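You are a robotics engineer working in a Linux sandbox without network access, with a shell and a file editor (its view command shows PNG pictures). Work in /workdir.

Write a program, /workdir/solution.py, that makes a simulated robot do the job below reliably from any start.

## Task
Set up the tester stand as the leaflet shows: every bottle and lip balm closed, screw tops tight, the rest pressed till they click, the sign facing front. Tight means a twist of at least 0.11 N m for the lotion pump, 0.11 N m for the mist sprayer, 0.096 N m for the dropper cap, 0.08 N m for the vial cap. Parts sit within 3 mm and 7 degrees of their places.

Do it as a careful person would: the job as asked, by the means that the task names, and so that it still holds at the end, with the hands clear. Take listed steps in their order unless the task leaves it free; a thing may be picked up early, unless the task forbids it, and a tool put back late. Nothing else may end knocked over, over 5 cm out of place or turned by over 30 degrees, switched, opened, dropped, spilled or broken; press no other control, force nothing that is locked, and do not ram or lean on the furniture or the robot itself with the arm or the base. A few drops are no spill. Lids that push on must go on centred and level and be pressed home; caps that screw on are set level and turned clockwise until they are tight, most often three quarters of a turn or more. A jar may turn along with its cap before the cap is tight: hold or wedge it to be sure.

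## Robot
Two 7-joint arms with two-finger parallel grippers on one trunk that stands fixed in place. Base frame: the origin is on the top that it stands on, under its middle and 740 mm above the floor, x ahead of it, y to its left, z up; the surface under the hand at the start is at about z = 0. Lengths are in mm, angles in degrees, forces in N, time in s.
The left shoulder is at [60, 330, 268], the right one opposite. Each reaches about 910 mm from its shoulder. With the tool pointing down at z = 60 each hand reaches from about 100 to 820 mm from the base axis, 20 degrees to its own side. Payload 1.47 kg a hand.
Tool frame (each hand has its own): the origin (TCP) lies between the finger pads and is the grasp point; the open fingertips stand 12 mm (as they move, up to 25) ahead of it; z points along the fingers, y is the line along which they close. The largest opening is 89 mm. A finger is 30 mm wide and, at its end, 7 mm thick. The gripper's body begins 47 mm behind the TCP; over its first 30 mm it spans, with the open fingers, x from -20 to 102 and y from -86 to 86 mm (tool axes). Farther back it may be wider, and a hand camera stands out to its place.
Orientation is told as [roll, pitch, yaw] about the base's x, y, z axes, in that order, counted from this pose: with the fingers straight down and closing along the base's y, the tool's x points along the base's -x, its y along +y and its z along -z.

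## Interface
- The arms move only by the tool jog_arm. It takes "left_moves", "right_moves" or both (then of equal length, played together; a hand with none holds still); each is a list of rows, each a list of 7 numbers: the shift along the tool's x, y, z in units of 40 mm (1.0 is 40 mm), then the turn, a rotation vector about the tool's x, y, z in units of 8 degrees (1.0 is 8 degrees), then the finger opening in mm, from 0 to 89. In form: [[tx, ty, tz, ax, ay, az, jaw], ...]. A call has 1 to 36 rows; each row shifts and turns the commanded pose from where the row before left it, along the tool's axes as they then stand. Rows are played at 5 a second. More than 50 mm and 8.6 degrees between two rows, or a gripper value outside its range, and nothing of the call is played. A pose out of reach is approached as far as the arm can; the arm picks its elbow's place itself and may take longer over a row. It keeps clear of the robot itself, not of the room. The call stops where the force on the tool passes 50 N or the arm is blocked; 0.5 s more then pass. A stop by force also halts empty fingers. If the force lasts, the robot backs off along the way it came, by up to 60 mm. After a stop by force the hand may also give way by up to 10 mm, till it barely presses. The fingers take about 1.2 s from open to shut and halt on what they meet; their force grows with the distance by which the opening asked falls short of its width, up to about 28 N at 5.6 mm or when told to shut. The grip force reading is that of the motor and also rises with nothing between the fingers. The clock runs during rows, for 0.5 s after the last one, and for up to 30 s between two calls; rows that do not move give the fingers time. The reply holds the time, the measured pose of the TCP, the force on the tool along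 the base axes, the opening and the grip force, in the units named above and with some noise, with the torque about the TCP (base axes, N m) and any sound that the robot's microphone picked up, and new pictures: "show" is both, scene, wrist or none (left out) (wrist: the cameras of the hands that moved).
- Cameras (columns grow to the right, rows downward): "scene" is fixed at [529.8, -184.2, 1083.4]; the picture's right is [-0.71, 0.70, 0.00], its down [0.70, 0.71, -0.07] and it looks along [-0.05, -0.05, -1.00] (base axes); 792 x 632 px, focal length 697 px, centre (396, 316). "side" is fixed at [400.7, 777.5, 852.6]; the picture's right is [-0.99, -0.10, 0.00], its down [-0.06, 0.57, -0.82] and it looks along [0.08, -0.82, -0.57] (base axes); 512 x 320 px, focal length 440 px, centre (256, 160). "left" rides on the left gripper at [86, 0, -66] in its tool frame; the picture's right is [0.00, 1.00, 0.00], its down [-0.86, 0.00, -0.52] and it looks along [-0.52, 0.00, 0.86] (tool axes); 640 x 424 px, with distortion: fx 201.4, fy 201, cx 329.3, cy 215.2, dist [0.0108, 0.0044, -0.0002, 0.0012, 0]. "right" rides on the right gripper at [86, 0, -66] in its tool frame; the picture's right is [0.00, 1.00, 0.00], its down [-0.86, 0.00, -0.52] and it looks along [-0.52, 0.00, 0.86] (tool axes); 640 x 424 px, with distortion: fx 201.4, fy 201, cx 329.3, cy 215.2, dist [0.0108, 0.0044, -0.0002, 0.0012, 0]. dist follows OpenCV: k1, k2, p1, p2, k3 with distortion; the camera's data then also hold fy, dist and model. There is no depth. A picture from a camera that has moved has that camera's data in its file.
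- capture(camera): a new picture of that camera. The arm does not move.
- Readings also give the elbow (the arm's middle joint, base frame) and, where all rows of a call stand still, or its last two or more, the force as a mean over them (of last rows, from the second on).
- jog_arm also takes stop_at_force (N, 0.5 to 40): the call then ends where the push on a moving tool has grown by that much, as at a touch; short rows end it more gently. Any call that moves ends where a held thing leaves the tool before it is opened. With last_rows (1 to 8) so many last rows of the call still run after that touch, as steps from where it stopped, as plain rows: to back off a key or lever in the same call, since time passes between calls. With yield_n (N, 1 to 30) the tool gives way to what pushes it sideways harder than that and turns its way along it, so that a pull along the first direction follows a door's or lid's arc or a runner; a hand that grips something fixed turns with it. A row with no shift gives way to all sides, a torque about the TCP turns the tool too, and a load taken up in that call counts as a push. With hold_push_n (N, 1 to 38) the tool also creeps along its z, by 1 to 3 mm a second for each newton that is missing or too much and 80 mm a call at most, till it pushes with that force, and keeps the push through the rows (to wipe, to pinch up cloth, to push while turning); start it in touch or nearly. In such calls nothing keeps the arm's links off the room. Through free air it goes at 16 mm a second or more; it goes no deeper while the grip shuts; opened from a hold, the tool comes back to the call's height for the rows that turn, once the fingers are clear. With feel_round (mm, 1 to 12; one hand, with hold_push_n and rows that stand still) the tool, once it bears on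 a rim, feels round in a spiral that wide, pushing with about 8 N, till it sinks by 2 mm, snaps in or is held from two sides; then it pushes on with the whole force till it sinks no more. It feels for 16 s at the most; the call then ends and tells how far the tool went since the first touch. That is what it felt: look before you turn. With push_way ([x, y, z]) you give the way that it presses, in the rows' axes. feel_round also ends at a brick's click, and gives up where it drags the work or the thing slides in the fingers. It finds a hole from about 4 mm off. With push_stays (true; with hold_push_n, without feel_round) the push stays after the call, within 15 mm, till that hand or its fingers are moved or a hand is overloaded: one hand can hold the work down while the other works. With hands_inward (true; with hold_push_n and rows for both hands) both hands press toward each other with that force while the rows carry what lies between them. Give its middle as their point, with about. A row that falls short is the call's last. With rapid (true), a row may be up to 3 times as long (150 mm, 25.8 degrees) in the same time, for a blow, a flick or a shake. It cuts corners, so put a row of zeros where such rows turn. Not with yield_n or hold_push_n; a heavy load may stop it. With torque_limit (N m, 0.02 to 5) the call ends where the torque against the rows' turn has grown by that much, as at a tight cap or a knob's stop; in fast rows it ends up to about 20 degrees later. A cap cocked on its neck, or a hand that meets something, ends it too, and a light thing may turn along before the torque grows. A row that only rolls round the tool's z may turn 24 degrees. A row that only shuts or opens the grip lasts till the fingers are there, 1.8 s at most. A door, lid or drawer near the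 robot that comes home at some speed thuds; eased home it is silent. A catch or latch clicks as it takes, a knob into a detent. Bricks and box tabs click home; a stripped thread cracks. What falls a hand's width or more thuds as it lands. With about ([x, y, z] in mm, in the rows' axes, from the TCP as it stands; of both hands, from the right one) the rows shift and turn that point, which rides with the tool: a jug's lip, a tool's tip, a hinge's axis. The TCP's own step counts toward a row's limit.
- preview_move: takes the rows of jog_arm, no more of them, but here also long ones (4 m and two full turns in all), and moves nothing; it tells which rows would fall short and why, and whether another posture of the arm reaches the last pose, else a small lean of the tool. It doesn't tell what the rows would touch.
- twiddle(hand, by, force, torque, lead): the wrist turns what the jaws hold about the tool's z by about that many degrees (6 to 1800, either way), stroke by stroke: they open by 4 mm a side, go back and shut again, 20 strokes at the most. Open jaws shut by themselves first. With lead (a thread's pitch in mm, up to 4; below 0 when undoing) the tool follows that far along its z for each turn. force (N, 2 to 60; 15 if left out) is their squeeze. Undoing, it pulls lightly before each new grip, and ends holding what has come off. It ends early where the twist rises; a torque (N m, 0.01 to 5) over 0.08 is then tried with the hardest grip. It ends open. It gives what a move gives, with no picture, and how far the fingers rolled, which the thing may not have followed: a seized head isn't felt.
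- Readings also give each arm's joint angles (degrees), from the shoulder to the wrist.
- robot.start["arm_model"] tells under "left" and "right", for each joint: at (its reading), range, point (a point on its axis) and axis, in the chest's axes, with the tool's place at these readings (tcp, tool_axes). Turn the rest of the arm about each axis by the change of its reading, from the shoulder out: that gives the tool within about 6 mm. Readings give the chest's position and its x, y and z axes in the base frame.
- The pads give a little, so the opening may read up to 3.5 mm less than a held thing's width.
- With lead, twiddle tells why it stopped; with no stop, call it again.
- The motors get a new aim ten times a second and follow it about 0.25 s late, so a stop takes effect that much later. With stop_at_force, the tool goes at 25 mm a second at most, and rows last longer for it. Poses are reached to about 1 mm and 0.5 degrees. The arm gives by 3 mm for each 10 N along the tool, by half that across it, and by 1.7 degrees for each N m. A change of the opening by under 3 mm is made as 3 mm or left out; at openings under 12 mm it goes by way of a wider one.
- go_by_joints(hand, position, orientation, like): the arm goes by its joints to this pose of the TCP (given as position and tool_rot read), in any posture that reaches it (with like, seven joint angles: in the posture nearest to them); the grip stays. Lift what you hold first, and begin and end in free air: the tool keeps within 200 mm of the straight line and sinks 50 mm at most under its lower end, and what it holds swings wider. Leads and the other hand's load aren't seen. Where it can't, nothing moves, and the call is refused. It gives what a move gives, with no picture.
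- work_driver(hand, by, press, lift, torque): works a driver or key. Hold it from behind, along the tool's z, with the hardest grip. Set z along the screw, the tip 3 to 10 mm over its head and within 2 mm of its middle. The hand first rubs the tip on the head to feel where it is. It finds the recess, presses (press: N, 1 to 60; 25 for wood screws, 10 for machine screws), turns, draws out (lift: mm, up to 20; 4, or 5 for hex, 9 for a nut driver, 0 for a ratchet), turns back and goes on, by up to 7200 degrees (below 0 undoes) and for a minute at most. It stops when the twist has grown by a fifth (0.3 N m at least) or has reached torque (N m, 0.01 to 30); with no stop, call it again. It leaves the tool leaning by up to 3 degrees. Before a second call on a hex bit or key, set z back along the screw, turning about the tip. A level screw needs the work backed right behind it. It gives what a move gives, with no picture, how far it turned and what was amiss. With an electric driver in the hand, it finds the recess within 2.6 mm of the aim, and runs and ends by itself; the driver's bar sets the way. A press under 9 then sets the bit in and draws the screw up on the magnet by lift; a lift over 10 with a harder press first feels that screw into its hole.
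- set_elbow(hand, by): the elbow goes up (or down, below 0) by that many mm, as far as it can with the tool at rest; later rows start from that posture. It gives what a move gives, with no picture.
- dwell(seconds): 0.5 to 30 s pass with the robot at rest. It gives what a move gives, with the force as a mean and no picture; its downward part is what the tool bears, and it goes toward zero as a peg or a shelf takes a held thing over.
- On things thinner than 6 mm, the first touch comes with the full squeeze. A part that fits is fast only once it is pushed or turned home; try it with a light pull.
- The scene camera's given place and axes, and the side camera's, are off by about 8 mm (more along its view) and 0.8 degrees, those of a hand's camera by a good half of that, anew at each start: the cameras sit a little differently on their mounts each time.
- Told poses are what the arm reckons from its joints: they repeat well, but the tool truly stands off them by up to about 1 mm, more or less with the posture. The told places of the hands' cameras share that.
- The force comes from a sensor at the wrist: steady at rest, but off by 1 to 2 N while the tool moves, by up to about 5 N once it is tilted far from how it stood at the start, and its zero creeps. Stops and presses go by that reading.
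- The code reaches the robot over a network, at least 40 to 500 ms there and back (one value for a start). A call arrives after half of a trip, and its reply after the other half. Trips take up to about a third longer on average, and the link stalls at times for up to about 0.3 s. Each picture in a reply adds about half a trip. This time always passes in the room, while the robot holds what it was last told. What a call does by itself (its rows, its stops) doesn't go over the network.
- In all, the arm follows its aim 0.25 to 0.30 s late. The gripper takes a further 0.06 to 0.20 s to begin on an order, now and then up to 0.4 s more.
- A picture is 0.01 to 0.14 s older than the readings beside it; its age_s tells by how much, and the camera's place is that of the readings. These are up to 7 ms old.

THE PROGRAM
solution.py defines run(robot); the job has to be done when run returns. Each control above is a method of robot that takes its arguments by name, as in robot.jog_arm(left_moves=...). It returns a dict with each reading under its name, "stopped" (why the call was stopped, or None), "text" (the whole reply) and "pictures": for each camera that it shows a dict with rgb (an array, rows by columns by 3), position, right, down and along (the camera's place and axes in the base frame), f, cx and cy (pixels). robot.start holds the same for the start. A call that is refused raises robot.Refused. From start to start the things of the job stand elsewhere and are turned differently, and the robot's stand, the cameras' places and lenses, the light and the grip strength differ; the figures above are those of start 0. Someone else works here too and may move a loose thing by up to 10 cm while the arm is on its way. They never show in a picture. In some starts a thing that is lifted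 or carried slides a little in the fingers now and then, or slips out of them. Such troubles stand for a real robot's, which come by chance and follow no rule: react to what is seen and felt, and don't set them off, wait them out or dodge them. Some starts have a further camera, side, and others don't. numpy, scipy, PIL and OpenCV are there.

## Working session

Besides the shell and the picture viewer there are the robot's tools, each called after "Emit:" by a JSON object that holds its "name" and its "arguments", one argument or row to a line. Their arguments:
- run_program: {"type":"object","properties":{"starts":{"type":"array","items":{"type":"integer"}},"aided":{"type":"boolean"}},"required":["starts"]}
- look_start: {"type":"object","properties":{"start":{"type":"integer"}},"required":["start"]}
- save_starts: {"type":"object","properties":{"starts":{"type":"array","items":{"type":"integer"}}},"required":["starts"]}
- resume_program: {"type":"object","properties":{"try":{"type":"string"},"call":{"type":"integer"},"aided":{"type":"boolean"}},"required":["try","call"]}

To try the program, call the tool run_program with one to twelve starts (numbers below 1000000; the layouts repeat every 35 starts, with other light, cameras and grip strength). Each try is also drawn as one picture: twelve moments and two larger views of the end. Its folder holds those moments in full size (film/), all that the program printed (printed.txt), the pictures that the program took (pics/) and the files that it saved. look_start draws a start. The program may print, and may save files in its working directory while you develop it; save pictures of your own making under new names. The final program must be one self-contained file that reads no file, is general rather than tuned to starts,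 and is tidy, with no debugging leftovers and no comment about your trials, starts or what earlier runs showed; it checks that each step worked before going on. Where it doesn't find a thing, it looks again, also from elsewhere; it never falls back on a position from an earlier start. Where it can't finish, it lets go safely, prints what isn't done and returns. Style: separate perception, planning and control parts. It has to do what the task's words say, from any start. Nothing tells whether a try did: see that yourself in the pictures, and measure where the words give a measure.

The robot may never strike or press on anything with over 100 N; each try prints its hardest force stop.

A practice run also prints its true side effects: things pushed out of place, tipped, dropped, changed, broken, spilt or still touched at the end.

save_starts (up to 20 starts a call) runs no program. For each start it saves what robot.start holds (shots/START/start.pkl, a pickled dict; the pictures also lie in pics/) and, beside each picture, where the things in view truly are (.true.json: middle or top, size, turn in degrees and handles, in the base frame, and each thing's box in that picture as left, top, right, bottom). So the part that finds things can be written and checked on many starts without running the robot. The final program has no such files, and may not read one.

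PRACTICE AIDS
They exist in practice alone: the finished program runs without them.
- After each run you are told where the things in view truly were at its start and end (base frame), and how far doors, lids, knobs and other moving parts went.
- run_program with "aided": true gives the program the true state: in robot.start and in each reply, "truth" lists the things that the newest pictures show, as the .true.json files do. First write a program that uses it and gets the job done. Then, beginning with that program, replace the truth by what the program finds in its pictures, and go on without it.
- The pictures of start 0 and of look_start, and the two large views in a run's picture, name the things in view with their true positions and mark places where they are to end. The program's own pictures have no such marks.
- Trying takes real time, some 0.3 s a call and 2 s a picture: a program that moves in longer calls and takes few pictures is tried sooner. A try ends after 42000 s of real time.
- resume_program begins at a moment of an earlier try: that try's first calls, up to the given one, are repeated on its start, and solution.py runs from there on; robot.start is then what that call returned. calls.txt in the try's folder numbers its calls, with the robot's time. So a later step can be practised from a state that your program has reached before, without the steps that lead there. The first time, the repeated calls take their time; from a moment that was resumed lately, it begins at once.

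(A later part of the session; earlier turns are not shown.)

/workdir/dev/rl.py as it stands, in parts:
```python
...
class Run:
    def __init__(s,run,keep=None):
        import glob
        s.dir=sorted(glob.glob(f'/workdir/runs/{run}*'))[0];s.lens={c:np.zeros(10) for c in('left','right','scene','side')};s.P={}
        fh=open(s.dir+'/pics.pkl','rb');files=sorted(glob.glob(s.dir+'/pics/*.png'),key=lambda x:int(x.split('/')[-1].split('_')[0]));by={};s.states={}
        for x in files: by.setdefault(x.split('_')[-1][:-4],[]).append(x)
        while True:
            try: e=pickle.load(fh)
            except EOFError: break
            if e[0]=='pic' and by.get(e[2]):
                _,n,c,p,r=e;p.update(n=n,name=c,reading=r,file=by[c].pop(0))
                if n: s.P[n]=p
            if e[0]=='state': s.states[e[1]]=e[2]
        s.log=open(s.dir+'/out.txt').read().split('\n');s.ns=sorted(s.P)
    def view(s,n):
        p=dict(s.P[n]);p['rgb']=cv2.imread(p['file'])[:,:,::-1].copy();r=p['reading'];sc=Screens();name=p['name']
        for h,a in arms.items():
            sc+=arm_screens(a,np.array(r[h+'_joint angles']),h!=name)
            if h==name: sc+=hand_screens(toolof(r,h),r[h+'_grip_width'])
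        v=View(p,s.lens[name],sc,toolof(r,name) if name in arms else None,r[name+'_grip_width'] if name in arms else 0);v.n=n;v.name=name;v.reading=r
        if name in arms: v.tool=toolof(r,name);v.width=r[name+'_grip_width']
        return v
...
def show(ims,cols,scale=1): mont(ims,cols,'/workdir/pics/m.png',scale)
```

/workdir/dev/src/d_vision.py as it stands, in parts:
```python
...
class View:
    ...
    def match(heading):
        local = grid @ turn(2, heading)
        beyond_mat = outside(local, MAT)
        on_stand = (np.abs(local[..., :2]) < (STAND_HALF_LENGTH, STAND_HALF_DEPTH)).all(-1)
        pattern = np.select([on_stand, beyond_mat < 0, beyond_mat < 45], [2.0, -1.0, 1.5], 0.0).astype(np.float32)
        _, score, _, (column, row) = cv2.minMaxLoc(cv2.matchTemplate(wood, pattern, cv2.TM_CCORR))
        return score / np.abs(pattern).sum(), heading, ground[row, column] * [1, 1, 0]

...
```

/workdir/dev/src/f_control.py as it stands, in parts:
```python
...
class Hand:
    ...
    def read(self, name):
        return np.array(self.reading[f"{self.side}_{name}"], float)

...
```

```bash
cd /workdir/dev; for s in 0 1/../031_start1 2 ; do :; done; cat > tr.sh <<'E'
#!/bin/bash
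# tr.sh RUN PATTERN [WIDTH] : debug lines of the steps that match
awk -v p="$2" '/^#[0-9]+ /{split($1,a,"#");n=a[2];next} /^STEP/{on=($0~p)} on{print n": "$0}' /workdir/runs/$1/out.txt | cut -c1-${3:-150}
E
./tr.sh 031_start2 "yellow cap|vial cap" 140
```

```text
607: STEP vial cap
613: LOCATE vial cap set() [ 396.6 -143.9   10.9] [ 0.1 -0.5 -0.4] h-33 t90
613: PLAN vial cap 4.7 right [-20.   -0.   17.5] (-168, 0, 39, 1.4) (-235, 90, 39, 1.3)
616: SIGHT vial cap 0.67 0.72 n101 d0.49 [0.2 0.3 0. ]
618: SIGHT vial cap 0.81 0.83 n112 d0.47 [-0.2  0.2  0.1]
623: HOLD 0.87 n70 d0.74 [-0.1 -0.8 -0.2] 0.3
627: HOLD 0.81 n100 d2.19 [7.9 0.3 8.1] 45.5
627: Trouble: the vial cap has shifted too far in the fingers.
630: HOLD 0.81 n99 d0.95 [ 0.3 -0.1  0. ] 0.1
634: STEP vial cap
641: LOCATE vial cap set() [ 104.8 -149.6   18.3] [-0.2 -0.5 -8.3] h85 t90
641: PLAN vial cap 4.6 right [-20.   0.  19.] (-50, 0, 39, 0.6) (-205, 90, 39, 1.9)
644: SIGHT vial cap 0.52 0.52 n100 d0.48 [ 0.1  0.3 -0. ]
646: SIGHT vial cap 0.42 0.40 n112 d0.48 [-0.3 -0.4  0. ]
651: HOLD 0.84 n63 d1.39 [ 2.4 -0.5  0.1] 2.7
654: HOLD 0.83 n66 d0.38 [-1.3 -0.2 -0.2] 0.1
658: HOLD 0.73 n130 d0.37 [-0.3  0.2 -0.1] 0.1
658: SEATED roller insert 0.62 n144 d0.49 [ 0.3 -0.1  0. ] [98.4 15.7 90.1]
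660: INSERT vial cap gap 18.1 foot 110.2 [-0.5  0.5]
661: HOLD 0.83 n64 d0.38 [ 0.   0.1 -0. ] 0.1
664: INSERT vial cap gap 17.9 foot 110.0 [-0.2 -0.3]
667: INSERT vial cap gap 18.0 foot 110.3 [ 0.7 -0.4]
670: INSERT vial cap gap 18.1 foot 110.2 [ 0.4 -0.2]
673: INSERT vial cap gap 18.3 foot 110.4 [-0.3  0.6]
676: INSERT vial cap gap 17.8 foot 110.1 [-0.1  0.7]
679: INSERT vial cap gap 18.2 foot 110.3 [ 0.4 -0.5]
682: INSERT vial cap gap 18.0 foot 110.1 [ 0.3 -0. ]
685: INSERT vial cap gap 18.0 foot 110.1 [-0.4  0.6]
688: INSERT vial cap gap 17.9 foot 110.0 [-0.1  0.5]
691: INSERT vial cap gap 18.0 foot 110.1 [0.1 0.2]
694: INSERT vial cap gap 17.9 foot 110.1 [-0.1  0.3]
697: INSERT vial cap gap 18.0 foot 110.1 [0.6 0.2]
700: INSERT vial cap gap 18.0 foot 110.1 [0.3 0.1]
703: INSERT vial cap gap 18.0 foot 110.1 [1.1 0.5]
706: INSERT vial cap gap 18.1 foot 110.2 [0.  0.7]
709: INSERT vial cap gap 18.2 foot 110.5 [0.4 0.1]
712: INSERT vial cap gap 18.3 foot 110.4 [0.2 0.5]
715: INSERT vial cap gap 18.3 foot 110.4 [1.  0.4]
718: INSERT vial cap gap 18.2 foot 110.3 [ 0.1 -0.4]
721: INSERT vial cap gap 18.0 foot 110.1 [0.8 0.7]
724: INSERT vial cap gap 17.9 foot 110.0 [0.3 0.1]
727: INSERT vial cap gap 18.0 foot 110.3 [ 0.1 -1. ]
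730: INSERT vial cap gap 18.2 foot 110.3 [ 0.4 -0.3]
733: INSERT vial cap gap 18.0 foot 110.1 [-0.5  0. ]
736: INSERT vial cap gap 18.1 foot 110.2 [-0.6  0.2]
739: INSERT vial cap gap 17.9 foot 110.2 [0.  0.9]
742: INSERT vial cap gap 18.1 foot 110.4 [ 1.2 -0.5]
745: INSERT vial cap gap 18.4 foot 110.5 [ 0.7 -0.7]
745: Trouble: the vial cap does not go into its place.
750: HOLD 0.78 n64 d0.38 [0.1 0.1 0.1] 0.1
754: STEP vial cap
761: LOCATE vial cap set() [ 122.1 -148.    18.9] [-2.5 -0.   0. ] h90 t90
761: PLAN vial cap 5.8 right [-20.   -0.   17.5] (-45, 0, 39, 1.6) (-235, 90, 39, 2.1)
764: SIGHT vial cap 0.77 0.73 n101 d0.49 [-0.1  0.1  0. ]
766: SIGHT vial cap 0.79 0.82 n112 d0.48 [-0.2 -0.2  0.1]
771: HOLD 0.89 n61 d0.74 [ 0.1 -0.1  0.1] 0.4
774: HOLD 0.64 n86 d2.08 [ 6.9 -0.2  6.1] 36.8
774: Trouble: the vial cap has shifted too far in the fingers.
778: HOLD 0.62 n87 d0.88 [-0.1 -0.1  0. ] 0.1
782: STEP vial cap
789: LOCATE vial cap set() [ 115.6 -154.8   18.9] [-4.4 11.3 -0.3] h-44 t90
789: PLAN vial cap 3.9 right [-20.    0.   17.5] (-179, 0, 39, 0.4) (-235, 90, 39, 1.4)
792: SIGHT vial cap 0.89 0.88 n101 d0.48 [0.1 0.1 0. ]
794: SIGHT vial cap 0.85 0.88 n112 d0.47 [-0.2  0.3  0.1]
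799: HOLD 0.91 n93 d0.74 [ 0.  -1.  -0.2] 0.3
802: HOLD 0.64 n84 d0.41 [-0.4  0.2 -0.1] 0.3
806: HOLD 0.64 n154 d0.39 [-0.1  0.1 -0.1] 0.4
806: SEATED roller insert 0.55 n101 d0.50 [ 0.  -0.2 -0. ] [98.2 15.8 90.1]
809: INSERT vial cap gap 4.1 foot 96.2 [ 0.6 -0.6]
812: SEATED vial cap 0.79 n140 d0.47 [-0.1 -0.7  0. ] [97.8 16.4 93.3]
817: SEATED vial cap 0.76 n172 d0.50 [ 0.4  0.8 -0. ] [98.1 15.5 93.3]
824: SCREW vial cap 180 sunk 1.0 False
832: SCREW vial cap 360 sunk 1.0 False
840: SCREW vial cap 540 sunk 4.8 False
848: SCREW vial cap 720 sunk 6.1 False
855: SCREW vial cap 733 sunk 5.9 True
1015: STEP yellow cap
1020: LOCATE yellow cap set() [206.1 -61.3  18.2] [-1.4  1.4  0.4] h100 t0
1020: PLAN yellow cap 3.3 right [-0.  0. 28.] (-55, 0, 35, 0.5) (-95, 0, 35, 0.8)
1023: SIGHT yellow cap 0.89 0.88 n76 d0.49 [ 0.2 -0.2 -0. ]
1025: SIGHT yellow cap 0.83 0.83 n86 d0.49 [-0.1  0.3 -0.1]
1030: HOLD 0.79 n58 d0.41 [ 0.1  0.1 -0. ] 0.3
1032: HOLD 0.81 n81 d2.41 [-10.8  -0.3  26.9] 24.9
1036: HOLD 0.58 n162 d0.80 [ 0. -0.  0.] 0.1
1036: SEATED yellow tube 0.57 n122 d0.40 [-0.  -0.3 -0. ] [-29.9 -43.2  15.7]
1039: Trouble: the yellow cap found nothing to rest on.
1042: HOLD 0.78 n72 d1.76 [  8.9  -0.7 -25.4] 31.7
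1045: STEP yellow cap
1050: LOCATE yellow cap set() [ -0.8 -96.4  17.3] [-57.7 -17.5  -9.8] h-68 t0
1054: LOCATE yellow cap set() [ -0.5 -96.3  17.3] [-0.3  0.2 -0. ] h-29 t0
1054: PLAN yellow cap 3.9 right [-6. -0. 28.] (-95, 0, 35, 1.2) (-115, 0, 35, 0.5)
1057: SIGHT yellow cap 0.83 0.88 n69 d0.51 [-0.1  0.1  0. ]
1059: SIGHT yellow cap 0.83 0.84 n82 d0.49 [-0.1 -0.   0.1]
1064: HOLD 0.69 n51 d0.44 [-0.3 -0.1 -0.1] 0.1
1066: HOLD 0.73 n51 d0.42 [ 0.  -0.4 -0.4] 0.1
1070: HOLD 0.51 n106 d0.40 [ 0.  -0.3  0.2] 0.1
1070: SEATED yellow tube 0.85 n169 d0.44 [0.1 1.3 0. ] [-29.  -44.2  15.7]
1073: INSERT yellow cap gap 11.3 foot 76.0 [ 0.2 -0.2]
1074: HOLD 0.54 n68 d0.44 [ 0.  -0.2 -0.1] 0.0
1077: INSERT yellow cap gap 11.5 foot 76.2 [-0.   0.2]
1080: INSERT yellow cap gap 11.6 foot 76.2 [0.1 0.3]
1083: INSERT yellow cap gap 11.4 foot 76.0 [0.9 0.5]
1086: INSERT yellow cap gap 11.2 foot 75.9 [0.3 0.5]
1089: INSERT yellow cap gap 11.5 foot 76.1 [-0.1 -1.1]
1092: INSERT yellow cap gap 11.6 foot 76.2 [-0.1  0.3]
1095: INSERT yellow cap gap 11.3 foot 76.0 [ 0.9 -0.1]
1098: INSERT yellow cap gap 11.6 foot 76.2 [0.1 0.4]
1101: INSERT yellow cap gap 11.3 foot 76.0 [0.3 0.2]
1104: INSERT yellow cap gap 11.3 foot 76.0 [0.3 0.1]
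1107: INSERT yellow cap gap 11.2 foot 75.9 [ 0.6 -0.2]
1110: INSERT yellow cap gap 11.5 foot 76.2 [0.7 0. ]
1113: INSERT yellow cap gap 11.4 foot 76.1 [-0.1  0.1]
1116: INSERT yellow cap gap 11.4 foot 76.1 [0.1 0.1]
1119: INSERT yellow cap gap 11.5 foot 76.2 [0.1 0.9]
1122: INSERT yellow cap gap 11.3 foot 76.0 [0.9 0.2]
1125: INSERT yellow cap gap 11.3 foot 76.0 [-0.   0.5]
1128: INSERT yellow cap gap 11.6 foot 76.3 [-0.5 -0.1]
1131: INSERT yellow cap gap 11.4 foot 76.1 [0.2 0.4]
1134: INSERT yellow cap gap 11.4 foot 76.1 [0.2 0.2]
1137: INSERT yellow cap gap 11.4 foot 76.0 [ 0.5 -0. ]
1140: INSERT yellow cap gap 11.6 foot 76.2 [ 0.2 -0.5]
1143: INSERT yellow cap gap 11.3 foot 75.9 [ 0.  -0.3]
1146: INSERT yellow cap gap 11.4 foot 76.0 [0.6 0.4]
1149: INSERT yellow cap gap 11.5 foot 76.1 [0.2 0.3]
1152: INSERT yellow cap gap 11.5 foot 76.1 [0.3 0.8]
1155: INSERT yellow cap gap 11.5 foot 76.2 [-0.6 -0. ]
1158: INSERT yellow cap gap 11.4 foot 76.0 [0.6 0.1]
1158: Trouble: the yellow cap does not go into its place.
1161: HOLD 0.81 n52 d1.85 [-9.1  0.4  6.6] 2.4
1165: STEP yellow cap
1170: LOCATE yellow cap set() [ -35.3 -161.1   17.2] [10.8  3.5  4.5] h124 t0
1170: PLAN yellow cap 3.2 right [-0.  0. 28.] (-75, 0, 35, 0.6) (-75, 0, 35, 0.6)
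1173: SIGHT yellow cap 0.55 0.52 n75 d0.51 [-0.3 -0.4 -0. ]
1175: SIGHT yellow cap 0.64 0.64 n85 d0.49 [-0.3 -0.2 -0. ]
1180: HOLD 0.76 n58 d0.40 [-0.4 -0.2 -0.1] 0.2
1182: HOLD 0.83 n60 d1.67 [ 4.   0.1 -5.1] 0.4
1182: Trouble: the yellow cap has shifted too far in the fingers.
1184: HOLD 0.95 n57 d0.40 [-0.1  0.2 -0.4] 0.0
1188: STEP yellow cap
1193: LOCATE yellow cap set() [ -35.3 -159.    17.2] [-1.1 -1.6 -5.7] h-98 t0
1193: PLAN yellow cap 3.1 right [ 0. -0. 28.] (-65, 0, 35, 0.6) (-75, 0, 35, 0.6)
1196: SIGHT yellow cap 0.68 0.72 n76 d0.53 [-1.3 -1.6 -0. ]
1198: SIGHT yellow cap 0.73 0.64 n85 d0.50 [-0.2  0.1 -0.1]
1203: HOLD 0.64 n50 d0.41 [-0.9  0.1 -0.1] 0.1
1205: HOLD 0.58 n52 d0.43 [ 0.  -0.3  0.3] 0.0
1209: HOLD 0.55 n102 d0.42 [-0.   0.1 -0.3] 0.0
1209: SEATED yellow tube 0.74 n172 d0.45 [-0.2 -0.5  0.1] [-29.2 -43.7  15.8]
1212: INSERT yellow cap gap 10.4 foot 75.2 [ 0.2 -0.3]
1213: HOLD 0.57 n51 d0.43 [0.  0.2 0.1] 0.1
1216: INSERT yellow cap gap 10.3 foot 75.0 [ 0.4 -0. ]
1219: INSERT yellow cap gap 10.3 foot 75.0 [-0.1  0. ]
1222: INSERT yellow cap gap 10.3 foot 75.0 [-0.3 -1. ]
1225: INSERT yellow cap gap 10.5 foot 75.2 [ 1.1 -0.3]
1228: INSERT yellow cap gap 10.5 foot 75.2 [ 0.6 -0.1]
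1231: INSERT yellow cap gap 10.3 foot 75.0 [-0.  -0.6]
1234: INSERT yellow cap gap 10.5 foot 75.2 [ 0.3 -0.6]
1237: INSERT yellow cap gap 10.4 foot 75.1 [-0.  -0.2]
1240: INSERT yellow cap gap 10.2 foot 74.9 [-0.2  0.1]
1243: INSERT yellow cap gap 10.3 foot 75.0 [-0.  -0.1]
1246: INSERT yellow cap gap 10.4 foot 75.1 [0.7 0.4]
1249: INSERT yellow cap gap 10.4 foot 75.1 [-0.1  0.1]
1252: INSERT yellow cap gap 10.5 foot 75.2 [ 0.3 -0. ]
1255: INSERT yellow cap gap 10.2 foot 74.9 [ 0.  -0.2]
1258: INSERT yellow cap gap 10.5 foot 75.2 [0.3 0.6]
1261: INSERT yellow cap gap 10.2 foot 74.9 [0.7 0. ]
1264: INSERT yellow cap gap 10.3 foot 75.0 [ 0.5 -1.1]
1267: INSERT yellow cap gap 10.2 foot 74.9 [0.9 0.3]
1270: INSERT yellow cap gap 10.3 foot 75.0 [ 0.1 -0. ]
1273: INSERT yellow cap gap 10.3 foot 75.0 [-0.7 -0.9]
1276: INSERT yellow cap gap 10.2 foot 74.9 [-0.  -0.5]
1279: INSERT yellow cap gap 10.3 foot 75.0 [0.5 0.3]
1282: INSERT yellow cap gap 10.4 foot 75.1 [0.4 0.3]
1285: INSERT yellow cap gap 10.3 foot 75.0 [-0.  0.]
1288: INSERT yellow cap gap 10.4 foot 75.1 [ 1.1 -0.2]
1291: INSERT yellow cap gap 10.4 foot 75.1 [ 0.7 -0.3]
1294: INSERT yellow cap gap 10.3 foot 75.0 [0.9 0.5]
1297: INSERT yellow cap gap 10.4 foot 75.1 [ 0.7 -0.1]
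1297: Trouble: the yellow cap does not go into its place.
1300: HOLD 0.76 n51 d1.40 [ -4.2  -0.3 -13.2] 20.5
1303: STEP yellow cap
1308: LOCATE yellow cap set() [ -29.2 -147.8   17.1] [ -2.   -0.9 -17.2] h152 t0
1308: PLAN yellow cap 3.2 right [ 0.  0. 28.] (-105, 0, 35, 0.6) (-105, 0, 35, 0.6)
1311: SIGHT yellow cap 0.75 0.75 n75 d0.51 [-1.  -0.6  0. ]
1313: SIGHT yellow cap 0.67 0.67 n86 d0.49 [ 0.  -0.1  0. ]
1318: HOLD 0.69 n51 d0.42 [-0.  -0.1  0. ] 0.2
1320: HOLD 0.56 n50 d0.43 [ 0.  -0.2  0.3] 0.0
1324: HOLD 0.64 n101 d0.41 [-0.   0.   0.1] 0.2
1324: SEATED yellow tube 0.74 n173 d0.46 [ 0.2  0.4 -0. ] [-29.1 -44.2  15.8]
1327: INSERT yellow cap gap 9.7 foot 74.4 [-0.1 -0.3]
1328: HOLD 0.77 n52 d0.42 [-0.   0.  -0.2] 0.1
1331: INSERT yellow cap gap 10.0 foot 74.7 [ 0.2 -0.6]
1334: INSERT yellow cap gap 10.0 foot 74.7 [-0.2  0. ]
1337: INSERT yellow cap gap 9.7 foot 74.4 [-0.1  0.1]
1340: INSERT yellow cap gap 10.2 foot 74.9 [ 0.3 -0.7]
1343: INSERT yellow cap gap 10.1 foot 74.8 [ 0.2 -0.1]
1346: INSERT yellow cap gap 10.2 foot 74.9 [ 0.  -0.2]
1349: INSERT yellow cap gap 10.0 foot 74.7 [ 0.1 -0.5]
1352: INSERT yellow cap gap 10.0 foot 74.7 [0.2 0.3]
1355: INSERT yellow cap gap 10.1 foot 74.8 [-0.2 -0.7]
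1358: INSERT yellow cap gap 10.3 foot 75.0 [ 0.4 -0.5]
1361: INSERT yellow cap gap 10.2 foot 74.9 [ 0.4 -0.7]
1364: INSERT yellow cap gap 9.9 foot 74.6 [-0.2 -0.2]
1367: INSERT yellow cap gap 10.1 foot 74.8 [0.3 0.8]
1370: INSERT yellow cap gap 10.0 foot 74.7 [0.9 0.4]
1373: INSERT yellow cap gap 10.1 foot 74.8 [0.  0.3]
1376: INSERT yellow cap gap 10.2 foot 74.9 [ 0.8 -0.2]
1379: INSERT yellow cap gap 10.0 foot 74.7 [ 0.7 -0.4]
1382: INSERT yellow cap gap 10.0 foot 74.7 [ 0.  -0.2]
1385: INSERT yellow cap gap 10.1 foot 74.8 [ 0.5 -0.1]
1388: INSERT yellow cap gap 10.1 foot 74.8 [ 0.4 -0. ]
1391: INSERT yellow cap gap 10.2 foot 74.9 [ 0.5 -0.8]
1394: INSERT yellow cap gap 10.1 foot 74.8 [ 0.3 -0.8]
1397: INSERT yellow cap gap 10.2 foot 74.9 [-0.4  0.1]
1400: INSERT yellow cap gap 9.9 foot 74.6 [0. 0.]
1403: INSERT yellow cap gap 10.5 foot 75.2 [ 0.1 -0.1]
1406: INSERT yellow cap gap 10.3 foot 75.0 [ 0.5 -0.3]
1409: INSERT yellow cap gap 10.2 foot 74.9 [ 0.4 -1.3]
1412: INSERT yellow cap gap 10.1 foot 74.8 [ 0.6 -1. ]
1412: Trouble: the yellow cap does not go into its place.
1415: HOLD 0.69 n52 d0.42 [-0.  -0.1 -0. ] 0.0
```

```bash
cd /workdir/dev; cat w3.py | head -40; cat > y1.py <<'E'
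from rl import *
import sys
R=Run(sys.argv[1])
ims=[]
for n in map(int,sys.argv[2:]):
    n=max(k for k in R.ns if k<=n)
    v=R.view(n);im=cv2.imread(R.P[n]['file'])[:,:,::-1]
    im=cv2.resize(im[110:340,215:445],None,fx=1.6,fy=1.6,interpolation=cv2.INTER_CUBIC).copy()
    cv2.putText(im,str(n),(5,20),0,0.7,(255,0,0),2);ims.append(im)
show(ims,4)
E
python y1.py 031_start2 1025 1030 1032 1036 1042 1059 1064 1074 623 627 630 654; cat mont.py
```

```text
from rl import *
def pic(v,k,pose,S=4,box=(250,410,110,330)):
    x0,x1,y0,y1=box
    im=cv2.resize(v.rgb[y0:y1,x0:x1,::-1],None,fx=S,fy=S,interpolation=cv2.INTER_CUBIC).copy()
    if pose is None: return im
    p,t=part_outline(k,pose,v.eye,1.5);s=v.sees(carry(pose,p));p,t=p[s],t[s]
    m=match_edges(v,pose,p,t,2.0,FAINTEST_EDGE);e=misfit([m],pose)
    for q,ee in zip(v.project(carry(pose,m[1])),e): cv2.circle(im,tuple(np.int32((q-[x0,y0]+0.5)*S)),1,(0,255,0) if abs(ee)<0.7 else (0,0,255),-1)
    return im
if __name__=='__main__':
    R=Run('024_start5');w,H=R.state(203);H=H['right'];v=R.view(203).in_tool_frame();k=KINDS[H['held']]
    w,H2=R.state(204);B=(285,375,170,400)
    n0=max(n for n in R.ns if n<203);w0,_=R.state(n0);v0=R.view(n0)
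    ims=[pic(v,k,p,4,B) for p in(H['hold'],H2['right']['hold'])]+[pic(v0,k,w0.parts[k.name],4,B)]
    show(ims,3)
import sys,cv2,numpy as np
def mont(ims,cols,out,scale=1):
    h=max(i.shape[0] for i in ims);w=max(i.shape[1] for i in ims)
    ims=[cv2.copyMakeBorder(i,0,h-i.shape[0],0,w-i.shape[1],0) for i in ims]
    while len(ims)%cols: ims.append(ims[0]*0)
    m=np.vstack([np.hstack(ims[i:i+cols]) for i in range(0,len(ims),cols)])
    if scale!=1: m=cv2.resize(m,None,fx=scale,fy=scale,interpolation=cv2.INTER_CUBIC if scale>1 else cv2.INTER_AREA)
    cv2.imwrite(out,m)
if __name__=='__main__':
    ims=[]
    for f in sys.argv[3:]:
        i=cv2.imread(f);cv2.putText(i,f.split('/')[-1][:-4],(4,14),0,.5,(0,0,255),1);ims.append(i)
    mont(ims,int(sys.argv[1]),'/workdir/pics/m.png',float(sys.argv[2]))
```

View /workdir/pics/m.png

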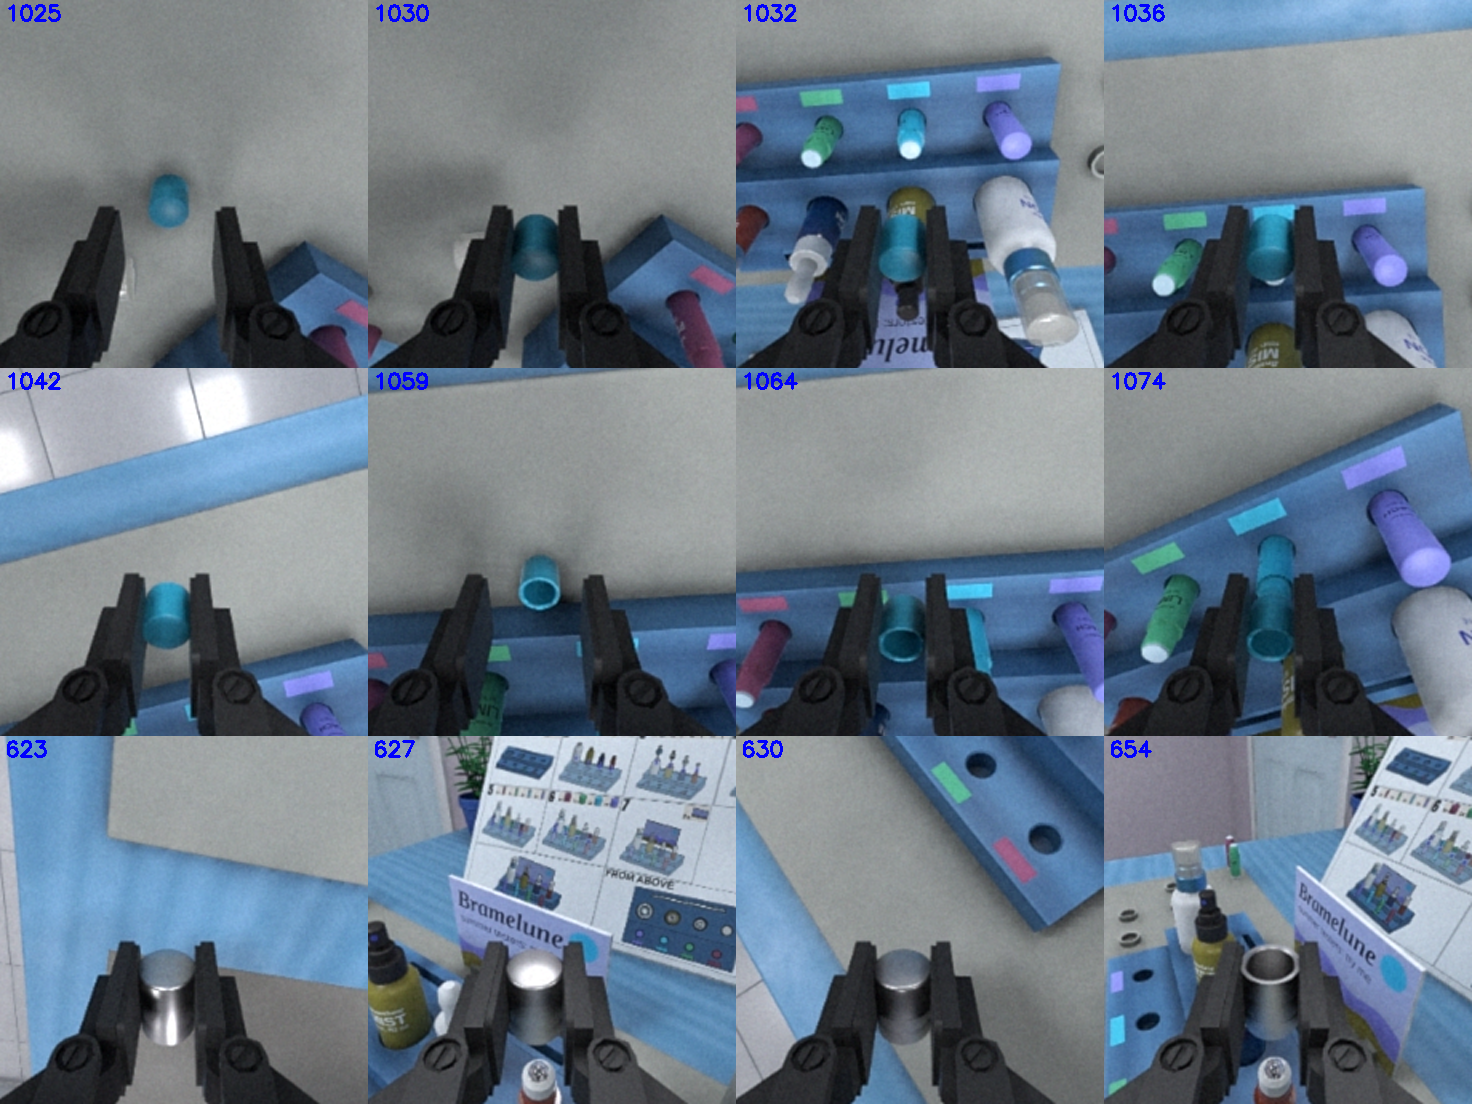

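```bash
cd /workdir/dev; cat > y2.py <<'E'
from rl import *
import sys,glob
out=[]
for d in sorted(glob.glob('/workdir/runs/031_*')):
    log=open(d+'/out.txt').read().split('\n');n=0;step=''
    for l in log:
        m=re.match(r'#(\d+) pic',l)
        if m: prev,n=n,int(m.group(1))
        if l.startswith('STEP'): step=l[5:]
        if l.startswith('HOLD'):
            x=[float(a) for a in re.findall(r'-?\d+\.\d*',l)]
            if np.linalg.norm(x[2:5])>2.5 or x[5]>4: print(d[-7:],n,step,l)
E
python y2.py; grep -c ^HOLD ../runs/031_*/out.txt; grep -n "def edge_support" -A22 src/d_vision.py; grep -n "^def \|^class \|^    def " src/d_vision.py src/d3_search.py src/a_geometry.py | cut -d: -f3- | tr '\n' ';' | sed 's/    def //g;s/def //g'
```

```text
_start0 184 mist sprayer HOLD 0.80 n297 d0.63 [-5.1  0.2  1.3] 5.8
_start0 378 slim cover HOLD 0.87 n71 d1.66 [-3.2 -0.3 -0.2] 0.2
_start0 601 purple tube HOLD 0.84 n141 d2.52 [ 6.1 -0.3 22.1] 33.4
_start0 782 purple cap HOLD 0.87 n61 d1.68 [-11.8   0.2  13.6] 19.1
_start1 469 wide cover HOLD 0.88 n97 d1.30 [-9.3 -0.  10.1] 0.5
_start1 587 wide cover HOLD 0.79 n104 d1.35 [-10.1   0.   10.2] 0.2
_start1 705 wide cover HOLD 0.83 n92 d1.30 [-8.9 -0.1  8.8] 0.2
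_start1 876 slim cover HOLD 0.75 n84 d1.73 [-4.  -0.5  2.1] 4.9
_start1 944 vial cap HOLD 0.82 n160 d1.60 [ 3.2 -0.7 -1.5] 2.9
_start1 1126 purple tube HOLD 0.79 n87 d0.62 [-3.9  0.8  4.1] 4.2
_start1 1217 yellow cap HOLD 0.84 n61 d1.48 [ 2.2 -0.2 -1.6] 7.0
_start1 1278 green cap HOLD 0.82 n114 d1.41 [ 2.2 -0.  -2. ] 6.9
_start1 1355 purple cap HOLD 0.85 n95 d1.25 [ 3.5 -0.9 -3.9] 1.5
start13 456 wide cover HOLD 0.79 n102 d1.25 [-11.3  -0.    9.5] 1.0
start13 572 wide cover HOLD 0.76 n99 d1.27 [-11.2  -0.   10.1] 0.8
start13 690 wide cover HOLD 0.82 n108 d1.28 [-12.2  -0.1  10.5] 1.7
start13 808 wide cover HOLD 0.73 n105 d1.28 [-9.2 -0.   8.6] 0.4
start13 931 wide cover HOLD 0.73 n105 d1.30 [-12.8   0.2  11. ] 1.7
start13 1287 pink cap HOLD 0.82 n78 d2.34 [-2.1 -0.7  9.9] 42.0
start13 1291 pink cap HOLD 0.78 n37 d2.33 [-2.4  0.6  0.3] 4.4
start13 1424 green cap HOLD 0.73 n100 d0.93 [ 5.1  0.2 -6.1] 1.3
start13 1610 purple cap HOLD 0.70 n108 d2.06 [4.8 0.2 2.1] 46.7
start13 1698 purple cap HOLD 0.79 n89 d1.29 [ 0.6 -1.1 -2.7] 0.5
start13 1702 purple cap HOLD 0.65 n189 d0.98 [ 1.7  0.6 -0.7] 4.9
_start2 627 vial cap HOLD 0.81 n100 d2.19 [7.9 0.3 8.1] 45.5
_start2 774 vial cap HOLD 0.64 n86 d2.08 [ 6.9 -0.2  6.1] 36.8
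_start2 1032 yellow cap HOLD 0.81 n81 d2.41 [-10.8  -0.3  26.9] 24.9
_start2 1042 yellow cap HOLD 0.78 n72 d1.76 [  8.9  -0.7 -25.4] 31.7
_start2 1161 yellow cap HOLD 0.81 n52 d1.85 [-9.1  0.4  6.6] 2.4
_start2 1182 yellow cap HOLD 0.83 n60 d1.67 [ 4.   0.1 -5.1] 0.4
_start2 1300 yellow cap HOLD 0.76 n51 d1.40 [ -4.2  -0.3 -13.2] 20.5
_start4 436 roller insert HOLD 0.84 n25 d2.95 [-5.4  0.2 10.9] 36.6
_start5 82 mist bottle HOLD 0.81 n393 d0.73 [-0.7 -0.2  4. ] 0.4
_start5 134 scent vial HOLD 0.76 n140 d0.99 [-1.3 -0.8  2.8] 9.7
_start5 434 wide cover HOLD 0.79 n102 d1.31 [-13.3   0.3  11.4] 1.2
_start5 530 wide cover HOLD 0.86 n96 d1.28 [-0.5 -0.5 -2.4] 0.2
_start5 606 slim cover HOLD 0.72 n60 d1.60 [-5.2 -0.4  2.4] 3.1
_start5 897 pink cap HOLD 0.84 n79 d2.32 [12.1 -0.5  6. ] 40.8
_start5 903 pink cap HOLD 0.84 n88 d2.14 [  2.9   0.1 -15.2] 3.3
_start8 529 slim cover HOLD 0.69 n59 d2.06 [-17.2  -0.8  -2.3] 14.9
_start8 552 slim cover HOLD 0.87 n77 d1.53 [ 1.6 -0.1 -2.8] 2.0
_start8 763 green tube HOLD 0.69 n104 d1.32 [-7.  -0.6 -8.2] 14.5
_start8 786 green tube HOLD 0.80 n158 d2.54 [ 8.5 -0.7 12.3] 36.1
_start8 880 pink cap HOLD 0.81 n80 d2.44 [-4.  -0.3 20. ] 36.1
../runs/031_start0/out.txt:66
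../runs/031_start1/out.txt:92
../runs/031_start13/out.txt:109
../runs/031_start2/out.txt:95
../runs/031_start3/out.txt:63
../runs/031_start4/out.txt:28
../runs/031_start5/out.txt:80
../runs/031_start8/out.txt:83
187:def edge_support(view, outlines, tangents):
188-    """For each of several placings of an outline, how well the view shows edges along it: from 0 to 1."""
189-    pixels = view.project(np.float32(outlines))
190-    middle = outlines[len(outlines) // 2]
191-    ways = unit(view.project(middle + 0.2 * tangents) - view.project(middle)).astype(np.float32)
192-    across = sample(view.slopes[0], pixels) * ways[:, :1] - sample(view.slopes[1], pixels) * ways[:, 1:]
193-    return np.tanh(2 * np.linalg.norm(across, axis=-1)).mean(1)
194-
195-
196-def misfit(matches, pose):
197-    """By how many pixels the matched outline misses its edges at that pose."""
198-    return np.concatenate([np.zeros(0)] + [np.sum((view.project(carry(pose, points)) - pixels) * normals, 1)
199-                                           for view, points, pixels, normals in matches])
200-
201-
202-def circle_outline(centre, radius, count):
203-    spokes = ring(1.0, 0.0, count)
204-    return centre + radius * spokes, np.cross(UP, spokes)
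205-
206-
207-def line_outline(a, b, spacing):
208-    a, b = np.array(a, float), np.array(b, float)
209-    count = max(int(np.linalg.norm(b - a) / spacing), 2)
class Screens:;__add__(self, other):;hide(self, eye, points):;hand_screens(tool, opening):;arm_screens(arm, joints, with_hand):;post_screens(world, margin):;bench_screens(world, margin=-0.5, posts=True):;class View:;__init__(self, picture, lens, screens, tool=None, opening=0.0):;in_tool_frame(self):;eye(self):;project(self, points):;rays(self, pixels):;frames(self, pixels):;sees(self, points, screens=None):;slopes(self):;tones(self):;sample(image, pixels, smooth=cv2.INTER_LINEAR):;warmth(view):;find_edges(view, points, tangents, reach):;match_edges(view, pose, points, tangents, reach, faintest):;edge_support(view, outlines, tangents):;misfit(matches, pose):;circle_outline(centre, radius, count):;line_outline(a, b, spacing):;rectangle_outline(x0, x1, y0, y1, z, spacing):;joined(outlines):;settle(residuals, start, scale, priors, rounds=3):;spot_stand(views):;match(heading):;stand_outline():;finger_outline():;moved(pose, change):;fit_stand(views, stand, screens, spread=(3, 3, 0.7, 0.5), reaches=(2.5, 1.5), lenses=()):;adopt(values):;residuals(values):;lens_from_fingers(views):;fit_stand_afresh(views, stand, screens, lenses):;find_board(views, maps, stand, width, height, slope, start, searches):;scores(poses, step):;find_leaflet(views, stand):;find_sign(views, stand):;bell(values, middle, spread):;hue_density(colours, red, blue, lengthwise, across):;edge_frame(slant):;edge_filter(slant):;backdrop(view, world):;shades(view, ground, bare):;sprite(kind, standing):;evenly(items, count):;class Evidence:;__init__(self, view, world):;look_up(self, layers, pixels):;weight(self, points):;explain(self, kind, pose):;support(self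, kind, middles, axes, in_view=False):;class Sighting:;pose(self):;overlaps(self, other):;worth(self):;in_view(self):;plausible(self):;class Search:;__init__(self, views, world, known, centre=None, radius=np.inf):;explain(self, kind, pose):;support(self, kind, middles, axes, in_view=False):;sighting(self, kind, middle, axis):;blots(self, paint, height, size, round_top=False):;guesses(self, kind):;climb(self, kind, middle, axis):;sightings(self, kind):;find(self, names):;share_out(sightings):;class Trouble(Exception):;unit(v):;turn(axis, degrees):;make_pose(axes, origin):;shifted(pose, shift):;carry(pose, points):;azimuth(v):;angle_between(a, b):;wrap(degrees):;direction(heading, elevation=0.0):;upright(origin, heading=0.0):;along(origin, axis):;tool_axes(heading, tilt):;roll_pitch_yaw(axes):;between(start, end, count):;apart(a, b):;steps(low, high, spacing):;block(near, far, spacing):;box(x0, x1, y0, y1, z0, z1, spacing):;sheet(x0, x1, y0, y1, z, spacing):;ring(radius, z, count):;lathe(profile, spacing):;beyond(values, low, high):;outside(points, rectangle):;nearest(a, b):;gap_to_segment(points, a, b):;
```

```bash
cd /workdir/dev; cat > y3.py <<'E'
from rl import *
import sys
ims=[];runs={}
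for a in sys.argv[1:]:
    s,n=a.split(':');n=int(n)
    R=runs.get(s) or Run(s if '_' in s else '031_start'+s);runs[s]=R
    i=R.ns.index(n)
    for m in (R.ns[i-1],n):
        im=cv2.imread(R.P[m]['file'])
        im=cv2.resize(im[150:340,270:390],None,fx=1.55,fy=1.55,interpolation=cv2.INTER_CUBIC).copy()
        cv2.putText(im,f'{s}:{m}',(5,20),0,0.6,(0,0,255),2);ims.append(im)
show(ims,8)
E
sed -i "s#sorted(glob.glob(f'/workdir/runs/{run}\*'))\[0\]#sorted(glob.glob(f'/workdir/runs/{run}*'))[0]#" rl.py
python y3.py 0:184 0:601 0:782 1:1126 1:1217 1:1355 13:1287 13:1610 5:82 5:134 5:897 8:529 8:763 8:786 8:880 4:436
```

```text
(no output)
```

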